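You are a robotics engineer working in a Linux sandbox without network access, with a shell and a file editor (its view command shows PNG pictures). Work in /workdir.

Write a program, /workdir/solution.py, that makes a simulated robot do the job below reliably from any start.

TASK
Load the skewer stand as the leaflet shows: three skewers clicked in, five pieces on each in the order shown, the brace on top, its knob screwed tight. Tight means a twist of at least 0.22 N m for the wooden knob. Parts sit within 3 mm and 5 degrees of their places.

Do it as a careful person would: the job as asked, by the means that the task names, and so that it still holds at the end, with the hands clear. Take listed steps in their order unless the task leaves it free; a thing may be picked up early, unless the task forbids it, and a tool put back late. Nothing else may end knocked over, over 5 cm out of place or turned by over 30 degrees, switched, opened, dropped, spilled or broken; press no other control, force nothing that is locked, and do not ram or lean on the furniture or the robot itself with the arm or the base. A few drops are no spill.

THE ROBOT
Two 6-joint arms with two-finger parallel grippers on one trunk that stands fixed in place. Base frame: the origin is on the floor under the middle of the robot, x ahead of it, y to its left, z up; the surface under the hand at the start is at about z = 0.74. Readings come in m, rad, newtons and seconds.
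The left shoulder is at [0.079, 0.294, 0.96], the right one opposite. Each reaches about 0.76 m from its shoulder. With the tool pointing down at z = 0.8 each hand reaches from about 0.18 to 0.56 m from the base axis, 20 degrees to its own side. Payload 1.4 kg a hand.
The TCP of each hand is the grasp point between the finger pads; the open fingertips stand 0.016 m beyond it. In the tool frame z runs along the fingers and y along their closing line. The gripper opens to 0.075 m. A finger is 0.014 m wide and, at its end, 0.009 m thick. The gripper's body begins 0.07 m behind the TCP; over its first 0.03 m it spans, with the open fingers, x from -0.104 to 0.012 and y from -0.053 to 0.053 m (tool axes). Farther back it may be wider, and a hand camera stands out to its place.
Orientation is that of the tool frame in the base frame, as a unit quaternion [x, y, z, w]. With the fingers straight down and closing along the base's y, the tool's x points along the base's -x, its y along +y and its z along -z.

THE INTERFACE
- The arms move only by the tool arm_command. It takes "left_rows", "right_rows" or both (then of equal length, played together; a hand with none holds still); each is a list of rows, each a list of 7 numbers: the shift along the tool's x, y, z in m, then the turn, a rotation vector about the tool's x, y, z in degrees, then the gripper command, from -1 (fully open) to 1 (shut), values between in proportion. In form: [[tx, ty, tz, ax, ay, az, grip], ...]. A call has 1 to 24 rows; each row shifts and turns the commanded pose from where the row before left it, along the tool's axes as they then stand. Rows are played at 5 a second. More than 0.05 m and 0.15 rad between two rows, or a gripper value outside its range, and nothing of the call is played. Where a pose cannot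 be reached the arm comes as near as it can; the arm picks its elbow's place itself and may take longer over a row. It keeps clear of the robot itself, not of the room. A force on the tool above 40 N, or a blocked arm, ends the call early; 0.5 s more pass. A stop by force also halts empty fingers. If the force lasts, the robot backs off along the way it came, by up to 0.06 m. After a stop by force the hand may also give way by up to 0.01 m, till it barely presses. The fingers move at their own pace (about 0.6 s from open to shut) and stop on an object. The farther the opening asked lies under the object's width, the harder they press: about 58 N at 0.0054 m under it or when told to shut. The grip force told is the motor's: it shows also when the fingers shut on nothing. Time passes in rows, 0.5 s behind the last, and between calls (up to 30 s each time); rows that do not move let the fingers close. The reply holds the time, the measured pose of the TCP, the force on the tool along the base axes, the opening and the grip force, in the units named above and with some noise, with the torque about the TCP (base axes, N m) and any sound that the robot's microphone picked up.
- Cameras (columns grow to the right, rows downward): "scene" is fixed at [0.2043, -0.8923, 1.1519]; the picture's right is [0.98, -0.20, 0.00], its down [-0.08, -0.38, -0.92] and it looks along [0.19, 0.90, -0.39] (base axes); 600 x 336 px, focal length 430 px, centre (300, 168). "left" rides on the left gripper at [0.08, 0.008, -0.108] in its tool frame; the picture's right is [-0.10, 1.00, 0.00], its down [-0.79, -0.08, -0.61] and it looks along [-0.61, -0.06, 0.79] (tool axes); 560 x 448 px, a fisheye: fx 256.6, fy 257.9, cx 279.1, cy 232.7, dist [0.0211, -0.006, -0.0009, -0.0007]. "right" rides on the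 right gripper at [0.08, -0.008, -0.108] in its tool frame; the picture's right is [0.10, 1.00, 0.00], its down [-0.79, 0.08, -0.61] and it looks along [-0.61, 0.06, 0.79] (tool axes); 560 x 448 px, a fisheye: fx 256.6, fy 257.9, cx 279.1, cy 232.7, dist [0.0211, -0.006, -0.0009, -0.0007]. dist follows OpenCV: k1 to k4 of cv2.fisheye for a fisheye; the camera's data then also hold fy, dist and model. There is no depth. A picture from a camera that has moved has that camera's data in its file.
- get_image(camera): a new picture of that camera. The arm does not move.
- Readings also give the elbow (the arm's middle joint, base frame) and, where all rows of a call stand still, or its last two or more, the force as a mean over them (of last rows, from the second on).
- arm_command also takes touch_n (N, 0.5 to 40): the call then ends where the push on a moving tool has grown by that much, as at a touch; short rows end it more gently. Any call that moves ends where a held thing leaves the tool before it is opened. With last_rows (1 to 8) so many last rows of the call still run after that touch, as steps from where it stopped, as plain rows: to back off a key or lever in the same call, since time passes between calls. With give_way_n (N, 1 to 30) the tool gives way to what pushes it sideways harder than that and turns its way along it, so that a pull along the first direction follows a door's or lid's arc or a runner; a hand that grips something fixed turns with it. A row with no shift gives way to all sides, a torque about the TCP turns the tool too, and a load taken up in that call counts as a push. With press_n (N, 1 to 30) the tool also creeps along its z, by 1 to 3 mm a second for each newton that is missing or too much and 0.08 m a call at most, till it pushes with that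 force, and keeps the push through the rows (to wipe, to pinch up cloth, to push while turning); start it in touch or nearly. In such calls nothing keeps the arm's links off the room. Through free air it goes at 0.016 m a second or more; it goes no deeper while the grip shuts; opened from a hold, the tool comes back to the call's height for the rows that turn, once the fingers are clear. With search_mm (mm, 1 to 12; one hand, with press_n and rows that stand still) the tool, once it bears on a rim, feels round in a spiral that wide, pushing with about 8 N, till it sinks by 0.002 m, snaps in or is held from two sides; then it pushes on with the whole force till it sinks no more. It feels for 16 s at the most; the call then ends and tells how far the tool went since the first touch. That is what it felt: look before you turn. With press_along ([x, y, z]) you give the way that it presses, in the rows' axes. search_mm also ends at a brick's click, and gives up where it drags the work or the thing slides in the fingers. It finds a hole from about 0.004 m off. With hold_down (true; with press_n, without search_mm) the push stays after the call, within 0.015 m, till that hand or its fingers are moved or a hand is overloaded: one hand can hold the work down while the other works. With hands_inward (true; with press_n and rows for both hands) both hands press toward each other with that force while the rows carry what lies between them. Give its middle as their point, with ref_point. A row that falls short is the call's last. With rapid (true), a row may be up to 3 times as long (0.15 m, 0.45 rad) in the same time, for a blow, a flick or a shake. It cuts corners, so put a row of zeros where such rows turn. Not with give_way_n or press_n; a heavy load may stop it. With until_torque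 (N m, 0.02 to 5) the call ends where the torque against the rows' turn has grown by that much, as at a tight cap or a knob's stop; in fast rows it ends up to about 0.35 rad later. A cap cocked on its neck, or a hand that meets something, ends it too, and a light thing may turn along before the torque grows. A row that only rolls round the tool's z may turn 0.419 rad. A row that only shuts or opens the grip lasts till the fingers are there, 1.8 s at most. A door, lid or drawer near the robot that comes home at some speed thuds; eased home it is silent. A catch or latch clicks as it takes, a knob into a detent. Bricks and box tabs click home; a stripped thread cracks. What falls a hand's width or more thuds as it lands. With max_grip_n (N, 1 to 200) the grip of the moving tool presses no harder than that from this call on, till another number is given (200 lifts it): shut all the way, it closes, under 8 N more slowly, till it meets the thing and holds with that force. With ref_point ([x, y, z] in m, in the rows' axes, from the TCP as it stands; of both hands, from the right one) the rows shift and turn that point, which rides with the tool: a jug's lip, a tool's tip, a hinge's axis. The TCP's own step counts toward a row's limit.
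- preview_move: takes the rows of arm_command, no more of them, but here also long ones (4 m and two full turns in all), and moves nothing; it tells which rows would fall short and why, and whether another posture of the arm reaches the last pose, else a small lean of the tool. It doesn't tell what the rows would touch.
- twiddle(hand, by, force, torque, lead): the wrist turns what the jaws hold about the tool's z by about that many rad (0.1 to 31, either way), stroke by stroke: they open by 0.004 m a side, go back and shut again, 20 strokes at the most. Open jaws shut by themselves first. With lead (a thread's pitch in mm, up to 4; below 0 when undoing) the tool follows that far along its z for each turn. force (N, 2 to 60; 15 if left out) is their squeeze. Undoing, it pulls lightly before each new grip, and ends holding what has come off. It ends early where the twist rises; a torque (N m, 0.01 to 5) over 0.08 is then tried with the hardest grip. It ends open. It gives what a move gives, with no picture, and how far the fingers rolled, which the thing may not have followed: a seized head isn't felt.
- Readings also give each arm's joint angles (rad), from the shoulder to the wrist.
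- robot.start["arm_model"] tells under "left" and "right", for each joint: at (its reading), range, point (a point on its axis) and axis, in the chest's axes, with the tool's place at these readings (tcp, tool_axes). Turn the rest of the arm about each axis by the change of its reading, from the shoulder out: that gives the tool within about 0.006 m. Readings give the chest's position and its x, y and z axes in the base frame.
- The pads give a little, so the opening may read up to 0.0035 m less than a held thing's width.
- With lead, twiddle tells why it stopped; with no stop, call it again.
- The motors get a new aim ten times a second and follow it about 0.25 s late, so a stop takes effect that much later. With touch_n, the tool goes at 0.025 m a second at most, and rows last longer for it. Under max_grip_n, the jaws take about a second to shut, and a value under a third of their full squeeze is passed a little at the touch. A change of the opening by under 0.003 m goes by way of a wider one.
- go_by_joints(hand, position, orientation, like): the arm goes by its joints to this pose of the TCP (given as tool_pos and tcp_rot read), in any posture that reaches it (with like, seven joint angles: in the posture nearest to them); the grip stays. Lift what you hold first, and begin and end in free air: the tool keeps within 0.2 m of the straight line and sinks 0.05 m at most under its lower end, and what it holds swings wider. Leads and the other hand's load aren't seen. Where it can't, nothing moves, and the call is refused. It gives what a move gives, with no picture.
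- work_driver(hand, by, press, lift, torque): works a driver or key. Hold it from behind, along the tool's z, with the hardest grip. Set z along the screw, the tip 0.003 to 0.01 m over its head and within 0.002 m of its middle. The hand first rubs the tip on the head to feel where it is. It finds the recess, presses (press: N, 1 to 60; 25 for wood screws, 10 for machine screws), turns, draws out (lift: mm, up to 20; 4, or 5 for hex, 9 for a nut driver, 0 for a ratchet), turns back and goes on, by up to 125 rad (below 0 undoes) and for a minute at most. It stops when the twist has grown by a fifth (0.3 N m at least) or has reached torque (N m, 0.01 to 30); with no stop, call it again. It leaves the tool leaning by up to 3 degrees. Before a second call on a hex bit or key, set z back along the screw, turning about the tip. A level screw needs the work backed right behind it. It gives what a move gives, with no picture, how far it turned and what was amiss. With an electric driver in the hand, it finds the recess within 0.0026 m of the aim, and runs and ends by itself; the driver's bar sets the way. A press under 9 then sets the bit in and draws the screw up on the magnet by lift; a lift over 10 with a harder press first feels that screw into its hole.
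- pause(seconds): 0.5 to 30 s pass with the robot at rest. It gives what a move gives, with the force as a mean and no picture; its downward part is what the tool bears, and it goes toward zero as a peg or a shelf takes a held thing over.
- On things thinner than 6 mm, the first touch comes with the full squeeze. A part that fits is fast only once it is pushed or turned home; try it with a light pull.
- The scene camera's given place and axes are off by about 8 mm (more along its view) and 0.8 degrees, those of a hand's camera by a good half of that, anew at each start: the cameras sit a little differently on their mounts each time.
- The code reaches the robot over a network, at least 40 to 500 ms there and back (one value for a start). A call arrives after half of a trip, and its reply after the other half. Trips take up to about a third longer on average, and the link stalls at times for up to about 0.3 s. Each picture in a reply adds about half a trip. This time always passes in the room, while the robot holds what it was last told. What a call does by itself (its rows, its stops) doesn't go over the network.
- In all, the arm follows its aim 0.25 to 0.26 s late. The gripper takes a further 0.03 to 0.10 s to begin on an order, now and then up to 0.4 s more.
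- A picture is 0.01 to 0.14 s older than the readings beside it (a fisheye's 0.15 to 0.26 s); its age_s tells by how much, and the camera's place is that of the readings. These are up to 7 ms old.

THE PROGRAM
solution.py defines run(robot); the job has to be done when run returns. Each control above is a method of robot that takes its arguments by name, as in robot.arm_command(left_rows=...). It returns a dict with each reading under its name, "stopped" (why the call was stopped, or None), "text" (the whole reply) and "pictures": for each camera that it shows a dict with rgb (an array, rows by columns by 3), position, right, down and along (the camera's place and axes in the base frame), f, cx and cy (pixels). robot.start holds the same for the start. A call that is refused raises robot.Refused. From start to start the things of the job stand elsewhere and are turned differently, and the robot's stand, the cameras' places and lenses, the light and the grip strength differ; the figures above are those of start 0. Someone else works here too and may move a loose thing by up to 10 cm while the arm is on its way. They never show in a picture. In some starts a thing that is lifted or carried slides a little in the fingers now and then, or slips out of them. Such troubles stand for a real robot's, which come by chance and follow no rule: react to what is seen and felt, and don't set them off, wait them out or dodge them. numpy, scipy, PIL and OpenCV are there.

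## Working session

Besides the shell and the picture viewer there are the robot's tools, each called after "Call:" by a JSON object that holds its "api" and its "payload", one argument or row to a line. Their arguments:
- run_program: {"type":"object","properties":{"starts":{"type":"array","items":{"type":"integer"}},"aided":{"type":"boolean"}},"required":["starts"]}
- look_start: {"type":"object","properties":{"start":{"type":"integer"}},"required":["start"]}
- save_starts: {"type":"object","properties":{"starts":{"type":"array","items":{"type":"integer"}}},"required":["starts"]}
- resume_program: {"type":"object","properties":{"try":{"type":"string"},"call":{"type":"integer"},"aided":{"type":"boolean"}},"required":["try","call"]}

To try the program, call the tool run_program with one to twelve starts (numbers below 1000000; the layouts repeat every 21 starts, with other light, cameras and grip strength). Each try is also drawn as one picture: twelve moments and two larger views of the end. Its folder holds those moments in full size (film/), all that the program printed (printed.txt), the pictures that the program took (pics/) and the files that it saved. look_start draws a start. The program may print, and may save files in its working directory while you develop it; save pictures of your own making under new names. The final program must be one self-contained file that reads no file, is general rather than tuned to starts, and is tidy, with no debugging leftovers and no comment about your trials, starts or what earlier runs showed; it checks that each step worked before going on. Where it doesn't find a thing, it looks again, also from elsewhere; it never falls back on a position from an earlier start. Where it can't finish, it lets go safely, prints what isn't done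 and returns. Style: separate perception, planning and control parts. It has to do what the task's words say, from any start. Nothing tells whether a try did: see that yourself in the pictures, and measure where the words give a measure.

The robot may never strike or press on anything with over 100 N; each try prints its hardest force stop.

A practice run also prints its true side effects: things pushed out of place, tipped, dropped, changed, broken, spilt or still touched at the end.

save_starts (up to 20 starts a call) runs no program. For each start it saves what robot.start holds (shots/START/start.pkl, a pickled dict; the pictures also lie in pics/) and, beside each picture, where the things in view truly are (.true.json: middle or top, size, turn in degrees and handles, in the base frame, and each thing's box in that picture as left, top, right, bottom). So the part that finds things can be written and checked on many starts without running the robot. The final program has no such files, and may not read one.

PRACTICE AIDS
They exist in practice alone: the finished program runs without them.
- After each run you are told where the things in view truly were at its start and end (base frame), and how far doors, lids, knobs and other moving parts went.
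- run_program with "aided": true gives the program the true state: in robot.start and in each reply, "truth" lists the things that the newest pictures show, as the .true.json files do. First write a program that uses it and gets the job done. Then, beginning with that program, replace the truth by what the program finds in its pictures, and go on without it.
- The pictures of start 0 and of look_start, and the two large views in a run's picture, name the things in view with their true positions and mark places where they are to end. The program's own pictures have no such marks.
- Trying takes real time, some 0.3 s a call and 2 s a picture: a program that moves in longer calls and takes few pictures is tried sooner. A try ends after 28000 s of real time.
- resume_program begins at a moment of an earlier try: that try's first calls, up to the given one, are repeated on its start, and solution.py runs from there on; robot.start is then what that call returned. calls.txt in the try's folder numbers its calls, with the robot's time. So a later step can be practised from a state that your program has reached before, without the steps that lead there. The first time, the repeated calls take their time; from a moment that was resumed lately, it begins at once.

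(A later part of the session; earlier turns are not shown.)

View /workdir/v/a.png

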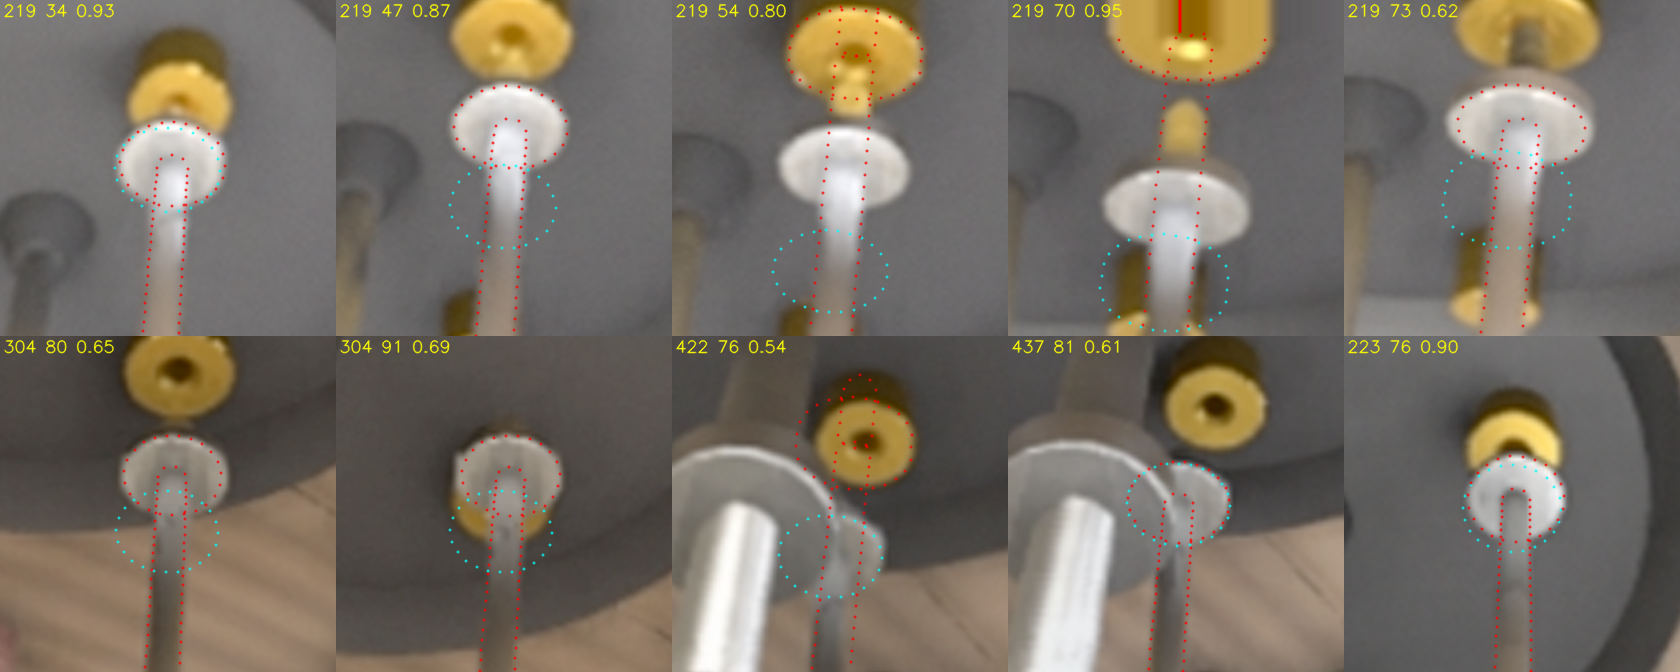

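```bash
cd /workdir/dev; wc -l m*.py; cat m3_view.py
```

```text
   141 m1_geom.py
   104 m2_kin.py
   331 m3_view.py
   773 m4_things.py
   417 m5_plan.py
   220 m6_arm.py
   471 m7_job.py
     9 mkcache.py
  2466 total
# ======================================================================================
# Perception: pictures, outlines and model fitting
# ======================================================================================

IMAGE_RADIUS = 270
ANCHOR = np.array([-1.5, 0, 10]) * MM
FINGER_OUTLINE = np.array([[-31.1, 0.7, -13.4], [-17.9, -0.3, 1.0], [-5.7, -0.7, 12.3], [-4.1, -0.7, 14.0],
                           [4.8, -0.5, 14.0], [6.3, 1.5, 15.6], [5.3, 5.4, -1.3], [5.7, 7.0, -11.6],
                           [5.2, 16.6, -33.7]]) * MM
FINGER_ROOT = np.array([[-75, 0, -52], [5, 0, -45], [5, 28, -55]]) * MM


def sample(image, uv):
    flat = np.asarray(uv, np.float32).reshape(-1, 2)
    pad = -len(flat) % 256
    grid = np.pad(flat, ((0, pad), (0, 0))).reshape(-1, 256, 2)
    values = cv2.remap(image, grid, None, cv2.INTER_LINEAR).reshape((-1,) + image.shape[2:])
    return values[:len(flat)].reshape(np.shape(uv)[:-1] + image.shape[2:])


def blank(mask, rim):
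    rim = rim.round().astype(np.int32)
    cv2.fillPoly(mask, [rim], 0)
    cv2.polylines(mask, [rim], True, 0, 3)


def camera_pose(picture):
    axes = np.transpose([picture["right"], picture["down"], picture["along"]])
    return Pose(picture["position"], nearest_rotation(axes))


class View:
    """One fisheye picture of a hand camera: its optics, its pose and its colour classes."""

    def __init__(self, picture, kin, q, mount, gap):
        self.image = np.asarray(picture["rgb"], np.float32)
        self.focal = np.array([picture["f"], picture["fy"]])
        self.centre = np.array([picture["cx"], picture["cy"]])
        self.bend = np.r_[picture["dist"][::-1], 1.0]
        self.kin, self.q, self.gap = kin, q, gap
        grey = self.image[385:445, 230:330].mean((0, 1))
        level = np.log(cv2.GaussianBlur(self.image, (0, 0), 0.7) + 3) - np.log(grey + 3)
        red, yellow = level[..., 0] - level[..., 1], level[..., 1] - level[..., 2] - 0.02
        self.hue, self.chroma, self.light = np.arctan2(yellow, red) / DEG, np.hypot(red, yellow), level.mean(2)
        self.classes = {}
        self.remount(mount)

    def remount(self, mount):
        self.mount, self.pose = mount, self.kin.true_pose(self.q) @ mount
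        self.free = self._past_the_gripper()

    def _past_the_gripper(self):
        free = np.zeros(self.light.shape, np.uint8)
        cv2.circle(free, tuple(int(c) for c in self.centre), IMAGE_RADIUS, 1, -1)
        free[:3], free[338:] = 0, 0
        for side in (-1, 1):
            finger = (np.vstack([FINGER_OUTLINE, FINGER_ROOT]) + [0, self.gap / 2, 0]) * [1, side, 1]
            blank(free, cv2.convexHull(self.pixels(self.mount.inverse().points(finger)).astype(np.float32)))
        return free.astype(np.float32)

    def without(self, bodies):
        """This view, with whatever the convex bodies cover left out."""
        view = copy.copy(self)
        view.free = self.free.copy()
        for body in bodies:
            rim = silhouette(self, Pose(np.zeros(3)), body)[1]
            if norm(rim - self.centre).min() < IMAGE_RADIUS:
                blank(view.free, rim)
        return view

    @property
    def tool(self):
        return self.pose @ self.mount.inverse()

    def pixels(self, local):
        off_axis = norm(local[..., :2]) + 1e-12
        angle = np.arctan2(off_axis, local[..., 2])
        radius = angle * np.polyval(self.bend, np.minimum(angle, 1.3) ** 2)
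        return local[..., :2] * (radius / off_axis)[..., None] * self.focal + self.centre

    def project(self, points):
        return self.pixels((np.asarray(points) - self.pose.p) @ self.pose.R)

    def rays(self, uv):
        flat = (np.asarray(uv, float) - self.centre) / self.focal
        angle = radius = norm(flat) + 1e-12
        for _ in range(5):
            angle = radius / np.polyval(self.bend, angle ** 2)
        local = np.concatenate([flat * (np.sin(angle) / radius)[..., None], np.cos(angle)[..., None]], -1)
        return local @ self.pose.R.T

    def on_level(self, uv, height):
        """Where the rays through uv meet the level plane at height."""
        rays, eye = self.rays(uv), self.pose.p
        return eye + rays * ((height - eye[2]) / np.minimum(rays[..., 2], -0.02))[..., None]

    def sees(self, points):
        return sample(self.free, self.project(points)) > 0.99

    def at(self, name, points):
        return sample(self.colour(name), self.project(points))

    def colour(self, name):
        """How much each pixel looks like the named material, from 0 to 1."""
        if name not in self.classes:
            self.classes[name] = MATERIALS[name](self).astype(np.float32)
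        return self.classes[name]

    def tinted(self, hues, chromas):
        return ramp(self.hue, *hues[:2]) * ramp(self.hue, *hues[:1:-1]) * ramp(self.chroma, *chromas)

    def skin(self, pixels):
        """The hue and the chroma of the patch that the pixels span, apart from where it is dazzling or glossy."""
        hull = cv2.fillConvexPoly(np.zeros_like(self.free), cv2.convexHull(pixels.astype(np.int32)), 1)
        inside = hull * self.free > 0
        if not inside.any():
            return np.nan, np.nan
        peak = self.image[inside].max(1)
        return np.median(self.hue[inside][peak <= max(250, np.percentile(peak, 15))]), np.percentile(self.chroma[inside], 80)

    def blobs(self, name, least=12):
        """The pixels of each patch of a material."""
        mask = (self.colour(name) * self.free > 0.5).astype(np.uint8)
        count, labels, stats, _ = cv2.connectedComponentsWithStats(mask, connectivity=4)
        return [np.argwhere(labels[y:y + h, x:x + w] == i)[:, ::-1] + [x, y]
                for i, (x, y, w, h, area) in enumerate(stats) if i and area >= least]


def light_wood(view):
    """The wooden board has the table's hue, but is more golden than the table, even in a glare."""
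    wooden = view.tinted((38, 45, 64, 72), (0.1, 0.14))
    golden = np.log(np.maximum(view.chroma * np.sin(view.hue * DEG), 0.01)) + 0.5 * view.light
    return wooden * ramp(golden - np.median(np.r_[golden[wooden * view.free > 0.5], 0]), 0.14, 0.32)


def streak(view):
    """Thin, bright and colourless, as a skewer is unless it stands upright."""
    shine = (view.light - 1.5 * view.chroma).astype(np.float32)
    ridge = cv2.morphologyEx(shine, cv2.MORPH_TOPHAT, cv2.getStructuringElement(cv2.MORPH_ELLIPSE, (15, 15)))
    return ramp(ridge, 0.15, 0.4) * ramp(view.chroma, 0.25, 0.13)


MATERIALS = {
    "streak": streak,
    "onion": lambda v: v.tinted((-80, -60, -8, 4), (0.10, 0.2)),
    "pork": lambda v: v.tinted((-5, 5, 28, 38), (0.12, 0.22)) * ramp(v.chroma, 0.56, 0.44),
    "sausage": lambda v: v.tinted((-5, 5, 30, 40), (0.28, 0.42)),
    "meat": lambda v: v.tinted((-5, 5, 30, 40), (0.06, 0.14)),
    "pickle": lambda v: v.tinted((78, 86, 115, 130), (0.22, 0.42)),
    "pineapple": lambda v: v.tinted((60, 68, 84, 90), (0.3, 0.55)),
    "brass": lambda v: v.tinted((50, 62, 86, 95), (0.3, 0.7)),
    "dark": lambda v: ramp(v.chroma, 0.24, 0.12) * ramp(v.light, 0.55, 0.3),
    "steel": lambda v: ramp(v.chroma, 0.25, 0.13) * ramp(v.light, -0.1, 0.2),
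    "white": lambda v: ramp(v.chroma, 0.24, 0.16) * ramp(v.light, 0.6, 0.9),
    "wood": light_wood,
    "table": lambda v: v.tinted((32, 40, 62, 70), (0.14, 0.23)),
    "knob": lambda v: v.tinted((22, 28, 42, 47), (0.3, 0.4)),
    "shade": lambda v: -v.light,
}


def lathe(*profile, corners=36):
    """Points on a body of revolution given as (radius, height) pairs in mm."""
    circle = heading(np.arange(corners) * 2 * np.pi / corners)
    return np.vstack([radius * circle + height * UP for radius, height in profile]) * MM


def slab(length, width, corner, *profile):
    """Points on a box with rounded corners; profile gives (inset, height) pairs, all in mm."""
    angles = (np.arange(4)[:, None] + np.linspace(0, 1, 7)).ravel() * np.pi / 2
    centres = np.repeat([[1, 1, 0], [-1, 1, 0], [-1, -1, 0], [1, -1, 0]], 7, 0) * [length / 2 - corner,
                                                                                width / 2 - corner, 0]
    return np.vstack([centres + (corner - inset) * heading(angles) + height * UP for inset, height in profile]) * MM


# A convex part of a thing. Only its outline above floor counts; with no material, any edge will do.
Part = collections.namedtuple("Part", "material body floor", defaults=[-1.0])


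def silhouette(view, pose, body, spacing=3.0):
    """Evenly spaced points of a convex body on its outline, their pixels and outward normals."""
    eye = pose.inverse() @ view.pose
    sight = body - eye.p
    along = unit(sight.mean(0))
    across = unit(np.cross(along, eye.R[:, 1]))
    flat = sight @ np.stack([across, np.cross(along, across)], 1) / np.maximum(sight @ along, 1e-3)[:, None]
    first = body[cv2.convexHull((flat * 1000).astype(np.float32), returnPoints=False)[:, 0]]
    loop = np.vstack([first, first[:1]])
    into_camera = eye.inverse()
    run = np.r_[0, np.cumsum(norm(np.diff(view.pixels(into_camera.points(loop)), axis=0)) + 1e-9)]
    at = np.linspace(0, run[-1], int(np.clip(run[-1] / spacing, 16, 140)), endpoint=False) + 1e-3
    points, ahead = (np.stack([np.interp(s, run, c) for c in loop.T], 1) for s in (at, at + 0.01))
    uv = view.pixels(into_camera.points(points))
    normal = unit((view.pixels(into_camera.points(ahead)) - uv)[:, ::-1] * [1, -1])
    return points, uv, normal * np.sign(np.sum(normal * (uv - uv.mean(0))))


def find_edges(view, material, uv, normal, reach):
    """Where the material ends along each normal, to a fraction of a pixel, and whether it does."""
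    steps = np.arange(-reach - 3, reach + 3.01, 0.5)
    line = uv[:, None] + normal[:, None] * steps[:, None]
    k = np.arange(6, len(steps) - 6)
    if material:
        total = np.cumsum(np.pad(sample(view.colour(material), line), ((0, 0), (1, 0))), 1)
        drop = (total[:, k] - total[:, k - 6] - total[:, k + 7] + total[:, k + 1]) / 6
    else:
        level = np.log(sample(view.image, line) + 20)
        drop = np.tanh(2.5 * norm(level[:, k - 2] - level[:, k + 2]))
    best = np.argmax(drop - 0.25 * (steps[k] / reach) ** 2, 1)
    found, offset = drop[np.arange(len(uv)), best] > 0.3, steps[k][best]
    for _ in range(2):
        across = offset[:, None] + np.arange(-3, 3.01, 0.5)
        rgb = sample(view.image, uv[:, None] + normal[:, None] * across[..., None])
        inner, outer = rgb[:, :3].mean(1), rgb[:, -3:].mean(1)
        contrast = np.sum((inner - outer) ** 2, 1) + 1e-6
        share = np.einsum("nsc,nc->ns", rgb[:, 2:-2] - outer[:, None], inner - outer) / contrast[:, None]
        offset = offset + np.clip(np.clip(share, 0, 1).sum(1) * 0.5 - 2.25, -1, 1) * (contrast > 100)
    return uv + normal * offset[:, None], found


def trace(view, pose, parts, reach):
    """Matches a thing's outline to the picture: its points, their edges, normals and which were found."""
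    outlines = [silhouette(view, pose, part.body) for part in parts]
    heights = [part.body.mean(0) @ pose.R[2] for part in parts]
    matches = []
    for part, height, (points, uv, normal) in zip(parts, heights, outlines):
        shown = (sample(view.free, uv + 1.5 * normal) > 0.99) & (points[:, 2] > part.floor)
        for other, above, (_, rim, _) in zip(parts, heights, outlines):
            if other is not part and (above > height or other.material and other.material == part.material):
                rim = rim.astype(np.float32)
                shown &= [cv2.pointPolygonTest(rim, tuple(map(float, p)), False) < 0 for p in uv + 2 * normal]
        edge, found = find_edges(view, part.material, uv, normal, reach)
        matches.append((points[shown], edge[shown], normal[shown], found[shown]))
    return [np.concatenate(column) for column in zip(*matches)]


def agreement(view, pose, part):
    """The share of a part's outline that lies on edges."""
    points, edge, normal, found = trace(view, pose, [part], 2)
    misses = np.sum((view.project(pose.points(points)) - edge) * normal, 1)[found]
    return np.sum(np.exp(-(misses / 1.2) ** 2)) / max(len(found), 12)


def descend(misses, x, reach, edges):
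    """Robust Gauss-Newton steps on x, whose prior is the unit normal; the first misses are in pixels."""
    for softness in (reach, reach / 2, reach / 4):
        miss = misses(x)
        slope = np.stack([misses(x + step) - miss for step in np.eye(len(x)) * 1e-4], 1) * 1e4
        weight = np.ones(len(miss))
        weight[:edges] = 1 / (1 + (miss[:edges] / softness) ** 2) / max(0.6, reach / 3) ** 2
        information = slope.T @ (slope * weight[:, None]) + np.eye(len(x))
        x = x - np.linalg.solve(information, slope.T @ (weight * miss) + x)
    return x, information


class Fit:
    """The parameters x of place(x) that lay a thing's outline on its edges in the views.

    spread is how far x is expected to lie from zero. support counts the outline points that lie on
    edges, agreement is their share of those in sight, and doubt the standard deviation of x.
    """

    def __init__(self, views, parts, place, spread, reaches=(5, 3, 2), start=0.0):
        spread = np.asarray(spread, float)
        scaled = start / spread
        for reach in reaches:
            matches = [trace(view, place(scaled * spread), parts, reach) for view in views]
            found = np.concatenate([match[3] for match in matches])

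            def misses(y):
                pose = place(y * spread)
                return np.concatenate([np.sum((view.project(pose.points(points)) - edge) * normal, 1)
                                       for view, (points, edge, normal, _) in zip(views, matches)])[found]

            scaled, information = descend(misses, scaled, reach, found.sum())
        self.x, self.pose = scaled * spread, place(scaled * spread)
        self.support = float(np.sum(np.exp(-(misses(scaled) / 1.2) ** 2)))
        self.agreement = self.support / max(len(found), 12)
        self.doubt = np.sqrt(np.diag(np.linalg.inv(information))) * spread


def fit_pose(views, parts, pose, spread, reaches=(5, 3, 2)):
    """Fits a thing near pose; spread is (level shift, height, tilt, turn about the vertical)."""
    return Fit(views, parts, pose.nudged, np.array(spread)[[0, 0, 1, 2, 2, 3]], reaches)


def track(view, parts, pose, frame, spread, glossy, roughly):
    """Refits a thing close to the camera; spread is how far it may have shifted and turned in frame.

    Its colour tells roughly where it is across the line of sight. Gloss breaks up colours, so its size, which
    tells the distance, is taken from plain edges, and so is the tilt of a glossy thing. The fit's merit
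    also counts how much of the outline lies where the colour ends.
    """
    def place(x):
        return frame @ Pose(x[:3], turn(x[3:])) @ frame.inverse() @ pose

    coloured, start = parts[:1] + [part for part in parts[1:] if part.material], 0.0
    if roughly:
        sight = np.r_[unit(pose.p - view.pose.p) @ frame.R, 0, 0, 0]
        across = np.eye(6) - np.outer(sight, sight)
        start = across @ Fit([view], coloured, lambda x: place(across @ x),
                             np.r_[[5 * MM] * 3, [0.1 * DEG] * 2 if glossy else spread[3:5], spread[5]], (10, 4)).x
    fit = Fit([view], [part._replace(material=None) for part in parts], place, spread, (4, 3, 2, 2)[roughly:], start)
    found = trace(view, fit.pose, coloured, 2)[3]
    bordered = found.sum() / max(len(found), 12)
    fit.agreement, fit.merit = min(fit.agreement, 2 * bordered), fit.agreement + 0.3 * bordered
    return fit


def fit_mount(views):
    """Where the camera truly sits on the hand, from the outline of the open fingers."""
    counts = [5, 6, 4, 1, 1, 5, 4, 7]
    rim = np.array([(a + (b - a) * (i + 0.5) / n, b - a)
                    for a, b, n in zip(FINGER_OUTLINE, FINGER_OUTLINE[1:], counts) for i in range(n)])
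    view, mirror = views[0], np.array([1, -1, 1])
    points = rim[:, 0] + [0, view.gap / 2, 0]
    points = view.mount.inverse().points(np.vstack([points, points * mirror]))
    ahead = points + 0.01 * np.vstack([rim[:, 1], -rim[:, 1] * mirror]) @ view.mount.R
    normal = unit((view.pixels(ahead) - view.pixels(points))[:, ::-1] * [1, -1])
    shifts = np.mgrid[-12:13, -12:13, -21:22:3].reshape(3, -1).T * MM
    uv = view.pixels(points - shifts[:, None])
    score = sum(np.clip(sample(v.light, uv + 1.5 * normal) - sample(v.light, uv - 1.5 * normal), -0.1, 0.3).mean(1)
                for v in views)
    shift = shifts[score.argmax()]
    for reach in (3, 2):
        edges = [find_edges(v, "shade", view.pixels(points - shift), normal, reach) for v in views]
        shift = least_squares(lambda s: np.concatenate([np.sum((view.pixels(points - s) - edge) * normal, 1)[found]
                                                        for edge, found in edges]),
                              shift, loss="cauchy", f_scale=0.5, x_scale=MM).x
    return Pose(view.mount.point(shift), view.mount.R)
```

```bash
cd /workdir/dev; cat m1_geom.py | head -150
```

```text
"""Loads the skewer stand: three skewers, five pieces on each, the brace and its knob.

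Parts of this file: geometry, arm kinematics, perception, planning, control, and the job itself.
Lengths are in metres, angles in radians unless a name says otherwise.
"""
import collections
import contextlib
import copy
import itertools

import cv2
import numpy as np
from scipy.optimize import least_squares
from scipy.sparse.csgraph import dijkstra
from scipy.spatial.transform import Rotation

# ======================================================================================
# Geometry
# ======================================================================================

MM = 0.001
DEG = np.pi / 180
UP = np.array([0.0, 0.0, 1.0])


def norm(v):
    return np.linalg.norm(v, axis=-1)


def unit(v):
    return v / (norm(v)[..., None] + 1e-12)


def ramp(x, lo, hi):
    """0 at lo, 1 at hi, flat beyond."""
    return np.clip((x - lo) / (hi - lo), 0, 1)


def wrap(angle, period=2 * np.pi):
    return (angle + period / 2) % period - period / 2


def heading(angle):
    return np.stack([np.cos(angle), np.sin(angle), np.zeros_like(angle, float)], -1)


def bearing(v):
    return np.arctan2(v[..., 1], v[..., 0])


def angle_between(a, b):
    return np.arccos(np.clip(np.sum(unit(a) * unit(b), -1), -1, 1))


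def turn(vector):
    """Rotation matrices of rotation vectors."""
    vector = np.array(vector, float)
    return cv2.Rodrigues(vector)[0] if vector.ndim == 1 else Rotation.from_rotvec(vector).as_matrix()


def turn_vector(R):
    return Rotation.from_matrix(R).as_rotvec()


def turn_onto(a, b):
    """The smallest rotation that takes direction a to direction b."""
    return turn(unit(np.cross(a, b)) * angle_between(a, b))


def about(axis, angle):
    """Rotation matrices about the x, y or z axis (0, 1, 2) for an array of angles."""
    i, j = (axis + 1) % 3, (axis + 2) % 3
    R = np.zeros(np.shape(angle) + (3, 3))
    R[..., axis, axis] = 1
    R[..., i, i] = R[..., j, j] = np.cos(angle)
    R[..., j, i] = np.sin(angle)
    R[..., i, j] = -R[..., j, i]
    return R


def apply(R, v):
    return (R @ np.asarray(v, float)[..., None])[..., 0]


def nearest_rotation(M):
    U, _, V = np.linalg.svd(np.asarray(M, float))
    return U @ V


def leaning(azimuth, tilt):
    """Tool axes with a level closing line, the fingers pointing down and by tilt toward azimuth."""
    return about(2, azimuth) @ about(1, -np.asarray(tilt)) @ np.diag([-1.0, 1.0, -1.0])


class Pose:
    """A place p and axes R; both may carry leading array dimensions."""

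    def __init__(self, p, R=None):
        self.p = np.array(p, float)
        self.R = np.eye(3) if R is None else np.array(R, float)
        if self.p.shape[:-1] != self.R.shape[:-2]:
            self.p, self.R = self.p + 0 * self.R[..., 0], self.R + 0 * self.p[..., None]

    def __matmul__(self, other):
        return Pose(self.p + apply(self.R, other.p), self.R @ other.R)

    def __getitem__(self, index):
        index = np.index_exp[index]
        return Pose(self.p[index + np.index_exp[:]], self.R[index + np.index_exp[:, :]])

    def inverse(self):
        Rt = np.swapaxes(self.R, -1, -2)
        return Pose(-apply(Rt, self.p), Rt)

    def points(self, local):
        return np.asarray(local) @ np.swapaxes(self.R, -1, -2) + self.p[..., None, :]

    def point(self, local):
        return self.p + apply(self.R, local)

    def shifted(self, shift):
        return Pose(self.p + shift, self.R)

    def nudged(self, x):
        """Shifted by x[:3] and turned in place by the rotation vector x[3:6]."""
        return Pose(self.p + x[..., :3], turn(x[..., 3:6]) @ self.R)

    def toward(self, other, fractions):
        """Poses on the straight way to other."""
        f = np.asarray(fractions)[:, None]
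        return self.nudged(f * np.r_[other.p - self.p, turn_vector(other.R @ self.R.T)])

    @property
    def axis(self):
        return self.R[..., 2]


def stack(poses):
    return Pose([pose.p for pose in poses], [pose.R for pose in poses])
```

```bash
cd /workdir/dev; sed -n 1,420p m4_things.py
```

```text
# ======================================================================================
# Perception: the things on the table
# ======================================================================================

TABLE = 0.74
BOARD = 10 * MM

SOCKETS = 64 * MM * heading(np.array([180, 60, -60]) * DEG)
SOCKET_TOP = 26.5 * MM
COLLAR_TOP = 30.5 * MM
SKEWER_LENGTH = 147 * MM
SHOULDER_TOP = 155.5 * MM
BRACE_TOP = 169.5 * MM
STUD_TOP = 182 * MM
THREAD = 7.5 * MM
TRAY = 5 * MM
RIM_PARTS = [Part("dark", lathe((107.8, 18.4), (99, 0), corners=120), 17.4 * MM)]
SOCKET_PARTS = [Part("brass", lathe((10.8, 5), (10.8, 26.4)) + at, 12 * MM) for at in SOCKETS]
POST_PARTS = [Part(None, lathe((4.9, 20), (4.9, 154.5)), 30 * MM), Part(None, lathe((10.1, 154.5), (10.1, 155.4))),
              Part(None, lathe((3.65, 155.4), (3.65, 181.9)))]
SHAFT = lathe((2.95, 0), (2.95, 136.6), (0.4, 146.8), corners=16)
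PEG = Pose([-0.045, 0, 0.026])
HOLDER = Pose([0.1025, 0, 0.02])
HOLDER_SIZE = (34, 164)
TABLE_SIZE = (620, 1200)
BOARD_SIZES = {"white": (319.6, 209.7), "wood": (269.5, 189.7)}


def on_table(xy, yaw=0.0, height=0.0):
    return Pose([xy[0], xy[1], TABLE + height], about(2, yaw))


def board_parts(name):
    return [Part(name, slab(*BOARD_SIZES[name], 12, (0, 0), (0, 10)), 9 * MM)]


def spins(period):
    """Turns about a thing's axis that leave it looking the same; a period of 0 stands for a round thing."""
    return Pose(np.zeros(3), about(2, np.arange(0, 2 * np.pi - 0.01, period or 15 * DEG)))


class Kind:
    """A sort of loose thing, in its own frame with z along its axis.

    parts give its outline and holes what shows besides from close by, pucks (x, y, z, radius, half height)
    enclose it, width is what the jaws span, tips the heights at which the fingertips may end (the best first), symmetry
    the turn after which it looks the same (0 if round), and skin the ranges of hue and chroma by which it is known.
    It can be gripped alike in each of the attitudes in sides, at the cost in skews.
    """

    def __init__(self, name, parts, pucks, width, tips, symmetry=0, skin=None, holes=()):
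        self.name, self.parts, self.holes, self.symmetry, self.skin = name, parts, list(holes), symmetry * DEG, skin
        self.pucks, self.width, self.tips = np.array(pucks, float) * MM, width * MM, np.array(tips) * MM
        self.body = np.vstack([part.body for part in parts])
        self.height = np.ptp(self.body[:, 2])
        self.foot = (self.pucks[:, 2] - self.pucks[:, 4]).min() * UP
        self.opening = self.width + 14 * MM
        self.twins = self.sides = spins(self.symmetry)
        self.skews = 0.0

    def matches(self, view, pixels):
        """Whether the patch that the pixels span has this kind's skin."""
        hue, chroma = view.skin(pixels)
        return self.skin[0] < hue < self.skin[1] and self.skin[2] < chroma < self.skin[3]

    def close_up(self, view, pose):
        """The parts that show from close by."""
        return self.parts + self.holes

    def like(self, pose, other):
        """Of the poses in which the thing looks the same as in pose, the one turned most like other."""
        twins = pose @ self.twins
        twin = twins[np.sum(twins.R * other.R, (1, 2)).argmax()]
        return twin if self.symmetry else Pose(twin.p, turn_onto(other.axis, twin.axis) @ other.R)


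class Piece(Kind):
    """A piece of food: round or square with rounded edges, a hole along its axis, and alike at both ends."""

    def __init__(self, name, material, width, height, corner, edge, skin):
        rounding = [(edge, -height / 2), (0.3 * edge, 0.3 * edge - height / 2), (0, edge - height / 2)]
        body = slab(width, width, corner, *rounding, *[(inset, -z) for inset, z in rounding])
        super().__init__(name, [Part(material, body)], [(0, 0, 0, norm(body[:, :2]).max() / MM, height / 2)], width,
                         [z - height / 2 for z in (3.5, 8, 12) if height - z > 6.5], 90 * (corner < width / 2), skin)
        self.twins, self.sides = (Pose(np.zeros(3), np.vstack([R, about(0, np.pi) @ R])) for R in (self.twins.R, spins(0).R))
        spans = np.ptp(self.sides.inverse().points(body)[..., 1], axis=-1)
        self.skews = 3 * ramp(spans - self.width, 0.5 * MM, 6.5 * MM)
        self.opening = max(self.opening, spans.max() + 10 * MM)

    def close_up(self, view, pose):
        facing = unit(view.pose.p - pose.p) @ pose.axis
        hole = Part(None, lathe((4.5, np.sign(facing) * self.height / 2 / MM)))
        return self.parts + [hole] * int(abs(facing) > 0.3)


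class Skewer(Kind):
    """From its tip's side a skewer shows the top of its collar; from elsewhere the collar's edge and the foot as well."""

    PROFILE = [Part(None, lathe((10.2, -4), (10.2, 0))), Part(None, lathe((1.5, -19.5), (2.95, -17), (2.95, -4), corners=16)),
               Part(None, SHAFT, 3 * MM)]

    def end_on(self, view, pose):
        return unit(view.pose.p - pose.p) @ pose.axis > 0.7

    def close_up(self, view, pose):
        return self.parts if self.end_on(view, pose) else self.PROFILE


PIECES = [Piece("onion", "onion", 34.7, 18, 17.35, 1.3, (-48, -15, 0.2, 1.5)),
          Piece("pork", "meat", 30.5, 27, 7.8, 2.0, (8, 28, 0.2, 0.44)),
          Piece("pickle", "pickle", 29.0, 19, 14.5, 1.4, (86, 115, 0.45, 1.5)),
          Piece("sausage", "meat", 30.8, 23, 15.4, 1.2, (10, 30, 0.44, 1.2)),
          Piece("pineapple", "pineapple", 30.7, 20, 6.4, 2.2, (72, 85, 0.55, 1.5))]
SKEWER = Skewer("skewer", [Part("steel", lathe((10.3, -0.6))), Part(None, SHAFT, 8 * MM)],
                [(0, 0, -2, 9.5, 2), (0, 0, -12, 5, 5)] + [(0, 0, z, 3, 5) for z in range(5, 143, 10)], 5.8,
                (90, 100, 115, 60, 40, 22))
BRACE_ARM = slab(44, 12.7, 0.1, (0, 5.1)) + [0.035, 0, 0]
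BRACE = Kind("brace", [Part("steel", lathe((15.1, 14.2)))]
             + [Part("steel", BRACE_ARM @ about(2, bearing(at)).T) for at in SOCKETS]
             + [Part("steel", lathe((10.25, 5.9)) + at) for at in SOCKETS],
             [(0, 0, 7, 15, 7)] + [(*at[:2] * f / MM, 3, 9.8, 3) for at in SOCKETS for f in (0.4, 0.7, 1)],
             29, (6.5,), 120,
             holes=[Part(None, lathe((4.7, 14.21)))] + [Part(None, lathe((4.3, 5.91)) + at) for at in SOCKETS])
KNOB = Kind("knob", [Part("knob", lathe((10.4, -12.3), (17.6, -6.4), (17.6, 4.3), (16.2, 6.4))),
                     Part(None, lathe((10.4, -27), (10.4, -12.3)))],
            [(0, 0, -1, 17.6, 7.4), (0, 0, -17.5, 10.4, 9.5)], 35, (-6,), 0, (32, 44, 0.4, 0.9))
STUD = Kind("stud", POST_PARTS[2:], [(0, 0, 169, 3.65, 13)], 7.3, (159, 171.5))
WANTED = {SKEWER: 3, **{kind: 3 for kind in PIECES}, BRACE: 1, KNOB: 1}


class Thing:
    def __init__(self, kind, pose):
        self.kind, self.pose = kind, pose


class Load(Thing):
    """A thing in the jaws: its pose in the tool frame, that pose as it was taken, and whether it has bumped since."""

    def __init__(self, kind, pose, bumped=False):
        super().__init__(kind, pose)
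        self.taken, self.bumped = pose, bumped

    @property
    def askew(self):
        """Whether its axis has slid out past the fingertips or, for the knob, whose tilt shows poorly, has pivoted."""
        pivoted = self.kind is KNOB and angle_between(self.pose.axis, self.taken.axis) > 10 * DEG
        return pivoted or self.pose.point(self.pose.inverse().point(ANCHOR) * UP)[0] > 6.5 * MM


def guess_stand(view):
    """A rough pose of the stand, from brass sockets on a dark tray."""
    spots = []
    for blob in view.blobs("brass"):
        spot = view.on_level(blob.mean(0), TABLE + 0.018)
        around = spot + 0.03 * heading(np.arange(12) * np.pi / 6)
        if 0.2 < spot[0] < 0.7 and abs(spot[1]) < 0.45 and view.at("dark", around).mean() > 0.6:
            spots.append(spot)
    disc = lathe((35, 18), (90, 18), corners=18)
    best, least = None, 0.75
    for a, b in itertools.permutations(spots, 2):
        if abs(norm(b - a) - norm(SOCKETS[1] - SOCKETS[0])) < 0.025:
            yaw = bearing(b - a) - bearing(SOCKETS[1] - SOCKETS[0])
            middle = (a + b) / 2 - about(2, yaw) @ (SOCKETS[0] + SOCKETS[1]) / 2
            pose = on_table(middle, wrap(yaw, 120 * DEG))
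            points = pose.points(disc)
            score = view.at("dark", points)[view.sees(points)].sum() / max(view.sees(points).sum(), 20)
            if score > least:
                best, least = pose, score
    return best


def fit_from_afar(view, parts, pose, doubt, reaches):
    """A fixed thing in a picture whose own pose is uncertain by doubt (shift, turn)."""
    relative = view.pose.inverse() @ pose
    return Fit([view], parts, lambda x: view.pose.nudged(-x) @ relative, np.repeat(doubt, 3), reaches)


def plan_view(views, material, height, step):
    """A map of the table: grid points at a height, and how much they look like the material."""
    flat = np.mgrid[0.13:0.88:step, -0.70:0.66:step].transpose(1, 2, 0)
    grid = np.dstack([flat, np.full(flat.shape[:2], TABLE + height)])
    total, weights = 0.0, 1e-9
    for view in views:
        uv, sight = view.project(grid), grid - view.pose.p
        weight = (sample(view.free, uv) > 0.99) * (sight[..., 2] / norm(sight) ** 2) ** 4
        total, weights = total + sample(view.colour(material), uv) * weight, weights + weight
    return grid, (total / weights).astype(np.float32)


def best_match(grid, plan, pattern, radius, yaws):
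    """Where a pattern (a function of x and y: 1 on the material, -1 off it) suits a map best, and how well."""
    step = grid[1, 0, 0] - grid[0, 0, 0]
    count = int(radius / step)
    offsets = np.mgrid[-count:count + 1, -count:count + 1].transpose(1, 2, 0) * step
    best = (-np.inf, None)
    for yaw in yaws:
        wanted = pattern(*np.moveaxis(offsets @ about(2, yaw)[:2, :2], 2, 0))
        kernel = (wanted > 0) / np.sum(wanted > 0) - (wanted < 0) / np.sum(wanted < 0)
        score = cv2.filter2D(plan, -1, kernel.astype(np.float32), borderType=cv2.BORDER_CONSTANT)
        at = np.unravel_index(score.argmax(), score.shape)
        if score[at] > best[0]:
            best = (score[at], Pose(grid[at], about(2, yaw)))
    return best


def find_rectangle(views, material, height, size, step, yaws):
    """How well a rectangle of the material (size in mm) shows at a height, and its pose."""
    half = np.array(size) * MM / 2

    def pattern(x, y):
        outside = np.maximum(abs(x) - half[0], abs(y) - half[1])
        return -np.sign(outside) * (abs(outside) < 0.03)

    return best_match(*plan_view(views, material, height, step), pattern, norm(half + 0.03), yaws)


def outside_of(pose, size, at):
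    """How far points lie outside a rectangle (size in mm), seen from above."""
    return (abs(((at - pose.p) @ pose.R)[..., :2]) - np.array(size) * MM / 2).max(-1)


def find_board(views, name):
    score, pose = find_rectangle(views, name, BOARD, BOARD_SIZES[name], 0.004, np.arange(-90, 90, 3) * DEG)
    fit = fit_pose(views, board_parts(name), pose.shifted(-BOARD * UP), (0.01, 1e-5, 1e-5, 3 * DEG), (8, 4))
    return fit.pose if score > 0.4 else None


def find_leaflet(views, stand):
    """The middle of the leaflet's foot, the edge of the paper beyond the stand."""
    grid, plan = plan_view(views, "white", 0.0, 0.004)
    ahead = grid - stand.p
    plan *= (abs(ahead[..., 0] - 0.24) < 0.14) & (abs(ahead[..., 1]) < 0.4)
    return best_match(grid, plan, lambda x, y: np.sign(x) * (abs(x) < 0.016) * (abs(y) < 0.21), 0.22,
                      np.arange(-30, 31, 2) * DEG)[1]


def find_brace(views, table):
    def pattern(x, y):
        along, across = (np.stack([x, y], -1) @ axes[:, :2].T / 0.064 for axes in (SOCKETS, np.cross(UP, SOCKETS)))
        outside = np.hypot(along - np.clip(along, 0, 0.066), across).min(-1) - 0.006
        return (outside < 0) * 1.0 - ((outside > 0.006) & (outside < 0.02))

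    plans = [plan_view(views, "steel", height, 0.003) for height in (0.011, 0.031)]
    guesses = [best_match(grid, plan * (outside_of(table, TABLE_SIZE, grid) < 0), pattern, 0.095, np.arange(0, 120, 5) * DEG)[1]
               for grid, plan in plans]
    fit = max((fit_pose(views, BRACE.parts, guess.shifted(-0.005 * UP), (0.005, 0.006, 6 * DEG, 5 * DEG), (7, 4, 3, 2))
               for guess in guesses), key=lambda fit: fit.support)
    return [Thing(BRACE, fit.pose)] if fit.agreement > 0.45 else []


def find_standing(views, places):
    """The skewers whose collars show at any of the places."""
    fits = [fit_pose(views, SKEWER.parts[:1], place, (0.003, 1e-5, 1e-5, 1e-5), (4, 2)) for place in places]
    return [Thing(SKEWER, fit.pose) for fit in fits if fit.agreement > 0.15]


def share_of(views, material, points):
    """How much each point shows the material in the views that see it, the near ones counting most."""
    total, weights = 0.0, 0.5
    for view in views:
        uv = view.project(points)
        weight = (sample(view.free, uv) > 0.99) * np.minimum(0.3 / norm(points - view.pose.p), 1) ** 4
        total, weights = total + weight * sample(view.colour(material), uv), weights + weight
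    return total / weights


def steel_lines(views, table):
    """(share, middle, direction) of lines as long as a skewer: each streak in a view, at the heights that suit the others."""
    heights, lines = TABLE + np.r_[3:42:3, 42:170:8] * MM, []
    pairs = np.array([pair for pair in itertools.product(heights, heights) if min(pair) < TABLE + 0.06])
    for view in views:
        grid, plan = plan_view([view], "streak", 0.01, 0.002)
        mask = (plan > 0.5) & (outside_of(table, TABLE_SIZE, grid) < 0)
        segments = cv2.HoughLinesP(mask.astype(np.uint8), 1, DEG, 35, minLineLength=35, maxLineGap=4)
        for j, i, n, m in np.reshape([] if segments is None else segments, (-1, 4)):
            ends = view.on_level(view.project(grid[[i, m], [j, n]]), pairs)
            a, b = ends[share_of(views, "streak", np.linspace(ends[:, 0], ends[:, 1], 12)).mean(0).argmax()]
            run = (a + b) / 2 + np.outer(np.arange(-50, 51) * 0.003, unit(b - a))
            shares = np.convolve(share_of(views, "streak", run), np.full(53, 1 / 53), "same")
            lines.append((shares.max(), run[shares.argmax()], unit(b - a)))
    return sorted(lines, key=lambda line: -line[0])


def find_fallen(views, table):
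    """The skewers that lie or lean anywhere on the table, the clearest first."""
    def fit_at(pose, parts, spread):
        return Fit(views, parts, lambda x: pose @ Pose(x[:3], turn(x[3:])), np.array(spread) * np.repeat([MM, DEG], 3))

    def collar_at(middle, axis):
        shaft = fit_at(Pose(middle - 0.063 * axis, turn_onto(UP, axis)), SKEWER.PROFILE, (3, 3, 1, 2, 2, 1)).pose
        return max((fit_at(shaft @ Pose(slide * MM * UP), SKEWER.PROFILE[:2], (1, 1, 6, 0.1, 0.1, 1))
                    for slide in range(-32, 33, 8)), key=lambda fit: fit.agreement)

    tried, fits = [], []
    for share, middle, axis in steel_lines(views, table):
        if share > 0.4 and len(tried) < 6 and all(norm(middle - other) > 0.02 for other in tried):
            tried.append(middle)
            collar = max((collar_at(middle, way) for way in (axis, -axis)), key=lambda fit: fit.agreement)
            fits.append(fit_at(collar.pose, SKEWER.PROFILE, (2, 2, 2, 2, 2, 1)))
            print('    line %.2f' % share, fits[-1].pose.p / MM, fits[-1].pose.axis, 'collar %.2f agree %.2f' % (collar.agreement, fits[-1].agreement))  #DEV
    poses = []
    for fit in sorted(fits, key=lambda fit: -fit.agreement):
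        if fit.agreement > 0.55 and all(norm(np.cross(pose.axis, fit.pose.points(SHAFT) - pose.p)).max() > 0.025 for pose in poses):
            poses.append(fit.pose)
    return [Thing(SKEWER, pose) for pose in poses]


def spot(view, kinds):
    """(kind, middle) for each patch that has the colour and about the size of a thing on the table."""
    spots = []
    for kind in kinds:
        for blob in view.blobs(kind.name, 30):
            at = view.on_level(blob.mean(0), TABLE + (0.022 if kind is KNOB else BOARD / 2 + kind.height / 2))
            if kind.matches(view, blob) and 0.15 < at[0] < 0.9 and abs(at[1]) < 0.7:
                rim = silhouette(view, Pose(at), kind.parts[0].body)[1]
                size = len(blob) / cv2.contourArea(rim.astype(np.float32))
                if (0.25 if kind is KNOB else 0.5) < size < 1.5 and sample(view.free, rim).mean() > 0.85:
                    spots.append((kind, at))
    return spots


def gather(views, kinds, stand):
    """(kind, middle, views that show it) for each thing spotted, the best attested first."""
    groups = []
    for view in views:
        for kind, at in spot(view, kinds):
            if norm(stand.points(SOCKETS)[:, :2] - at[:2]).min() < 0.022:
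                continue
            sight = at - view.pose.p
            entry = (at, (sight[2] / norm(sight) ** 2) ** 4, view)
            group = next((g for k, g in groups if k is kind and norm(g[0][0] - at) < 0.024), None)
            if group is None:
                groups.append((kind, [entry]))
            else:
                group.append(entry)
                group.sort(key=lambda e: -e[1])
    groups.sort(key=lambda item: -sum(e[1] ** 0.25 for e in item[1]))
    return [(kind, np.average([e[0] for e in group], 0, [e[1] for e in group]), [e[2] for e in group])
            for kind, group in groups]


def hole_evidence(views, kind, pose):
    """How clearly a dark hole shows where a piece at pose would have one, from 0 to 1."""
    if kind not in PIECES:
        return 0.7
    evidence, weights = 0.0, 0.1
    for view in views:
        facing = unit(view.pose.p - pose.p) @ pose.axis
        z = np.sign(facing) * kind.height / 2 / MM
        hole, flesh = (view.at("shade", pose.points(lathe((r, z), corners=10))).mean() for r in (1.5, 8))
        weight = max(abs(facing) - 0.25, 0)
        evidence, weights = evidence + weight * np.clip((hole - flesh) / 0.4, 0, 1), weights + weight
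    return evidence / weights


def fit_resting(views, kind, at, R, level, tilt_spread, reaches=(5, 3, 2)):
    """Fits a thing whose lowest point rests at level, starting from the attitude R."""
    def place(x):
        turned = turn(x[3:]) @ R
        return Pose([at[0] + x[0], at[1] + x[1], level + x[2] - (kind.body @ turned[2]).min()], turned)

    spread = [0.008, 0.008, 1.2 * MM, tilt_spread, tilt_spread, 25 * DEG]
    return Fit(views, kind.parts, place, spread, reaches)


def resting_poses(views, kind, at, levels, by_edge):
    """How a piece or the knob near at may lie: (score, pose) for flat, leaning and on its side, the best first."""
    def best(attitudes, levels, tilt_spread, penalty):
        fits = [fit_resting(views, kind, start(level), R, level, tilt_spread) for R in attitudes for level in levels]
        scores = [fit.agreement + 0.3 * hole_evidence(views, kind, fit.pose) for fit in fits]
        return max(scores) - penalty, fits[np.argmax(scores)].pose

    def start(level):
        return at if len(views) > 1 else views[0].on_level(views[0].project(at), level + kind.height / 2)

    yaws = [about(2, yaw * DEG) for yaw in ((0, 30, 60) if kind.symmetry else (0,))]
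    ways = [about(2, azimuth * DEG) for azimuth in range(0, 360, 45)]
    found = [best(yaws + [about(0, np.pi)] * (kind is KNOB), levels, 0.3 * DEG, 0.0)]
    if found[0][0] < 1.08:
        leaning_ = [way @ about(1, 25 * DEG) @ way.T @ found[0][1].R for way in ways[::2]]
        lying = [way @ about(1, 70 * DEG) for way in ways] if kind is KNOB else [way @ about(1, np.pi / 2) for way in ways[:4]]
        found += [best(leaning_, levels[:1], 15 * DEG, 0.07 if by_edge else 0.2), best(lying, levels, 3 * DEG, 0.07)]
    return sorted(found, key=lambda item: -item[0])


class Landmark:
    """A fixed outline for the bundle adjustment; spread is (level shift, height, tilt, turn)."""

    def __init__(self, parts, pose, spread=(0.03, 1e-5, 1e-5, 10 * DEG)):
        self.parts, self.pose, self.spread = parts, pose, np.array(spread)[[0, 0, 1, 2, 2, 3]]


def adjust(views, landmarks, arms, reach, matches=None):
    """Bundle adjustment: the joint errors of the given arms, the views' poses and the landmarks' poses together."""
    if matches is None:
        matches = [(i, j, trace(view, mark.pose, mark.parts, reach))
                   for i, view in enumerate(views) for j, mark in enumerate(landmarks)]
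    rows = [(np.full(found.sum(), i), np.full(found.sum(), j), points[found],
             unit(np.cross(*(views[i].rays(edge[found] + k * normal[found, ::-1] * [1, -1]) for k in (0, 1))))
             @ views[i].pose.R * views[i].focal[0])
            for i, j, (points, edge, normal, found) in matches if found.sum() > max(8, 0.5 * len(found))]
    if not rows:
        return
    seen_in, part_of, points, planes = (np.concatenate(column) for column in zip(*rows))
    q, mounts = np.array([view.q for view in views]), stack([view.mount for view in views])
    read = stack([view.kin.true_pose(view.q) for view in views])
    places, freedom = stack([mark.pose for mark in landmarks]), np.array([mark.spread for mark in landmarks])
    slack = np.repeat([0.8 * MM, 0.15 * DEG], 3)
    sizes = np.cumsum([len(arms) * len(Kinematics.ERROR_SPREAD), 6 * len(views)])

    def unpack(x):
        errors, strays, moves = np.split(x, sizes)
        errors = errors.reshape(-1, len(Kinematics.ERROR_SPREAD)) * Kinematics.ERROR_SPREAD
        tools = Pose(read.p, read.R)
        for kin, error in zip(arms, errors):
            own = np.array([view.kin is kin for view in views])
            tool = kin.true_pose(q[own], error)
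            tools.p[own], tools.R[own] = tool.p, tool.R
        return errors, (tools @ mounts).nudged(strays.reshape(-1, 6) * slack), places.nudged(moves.reshape(-1, 6) * freedom)
```

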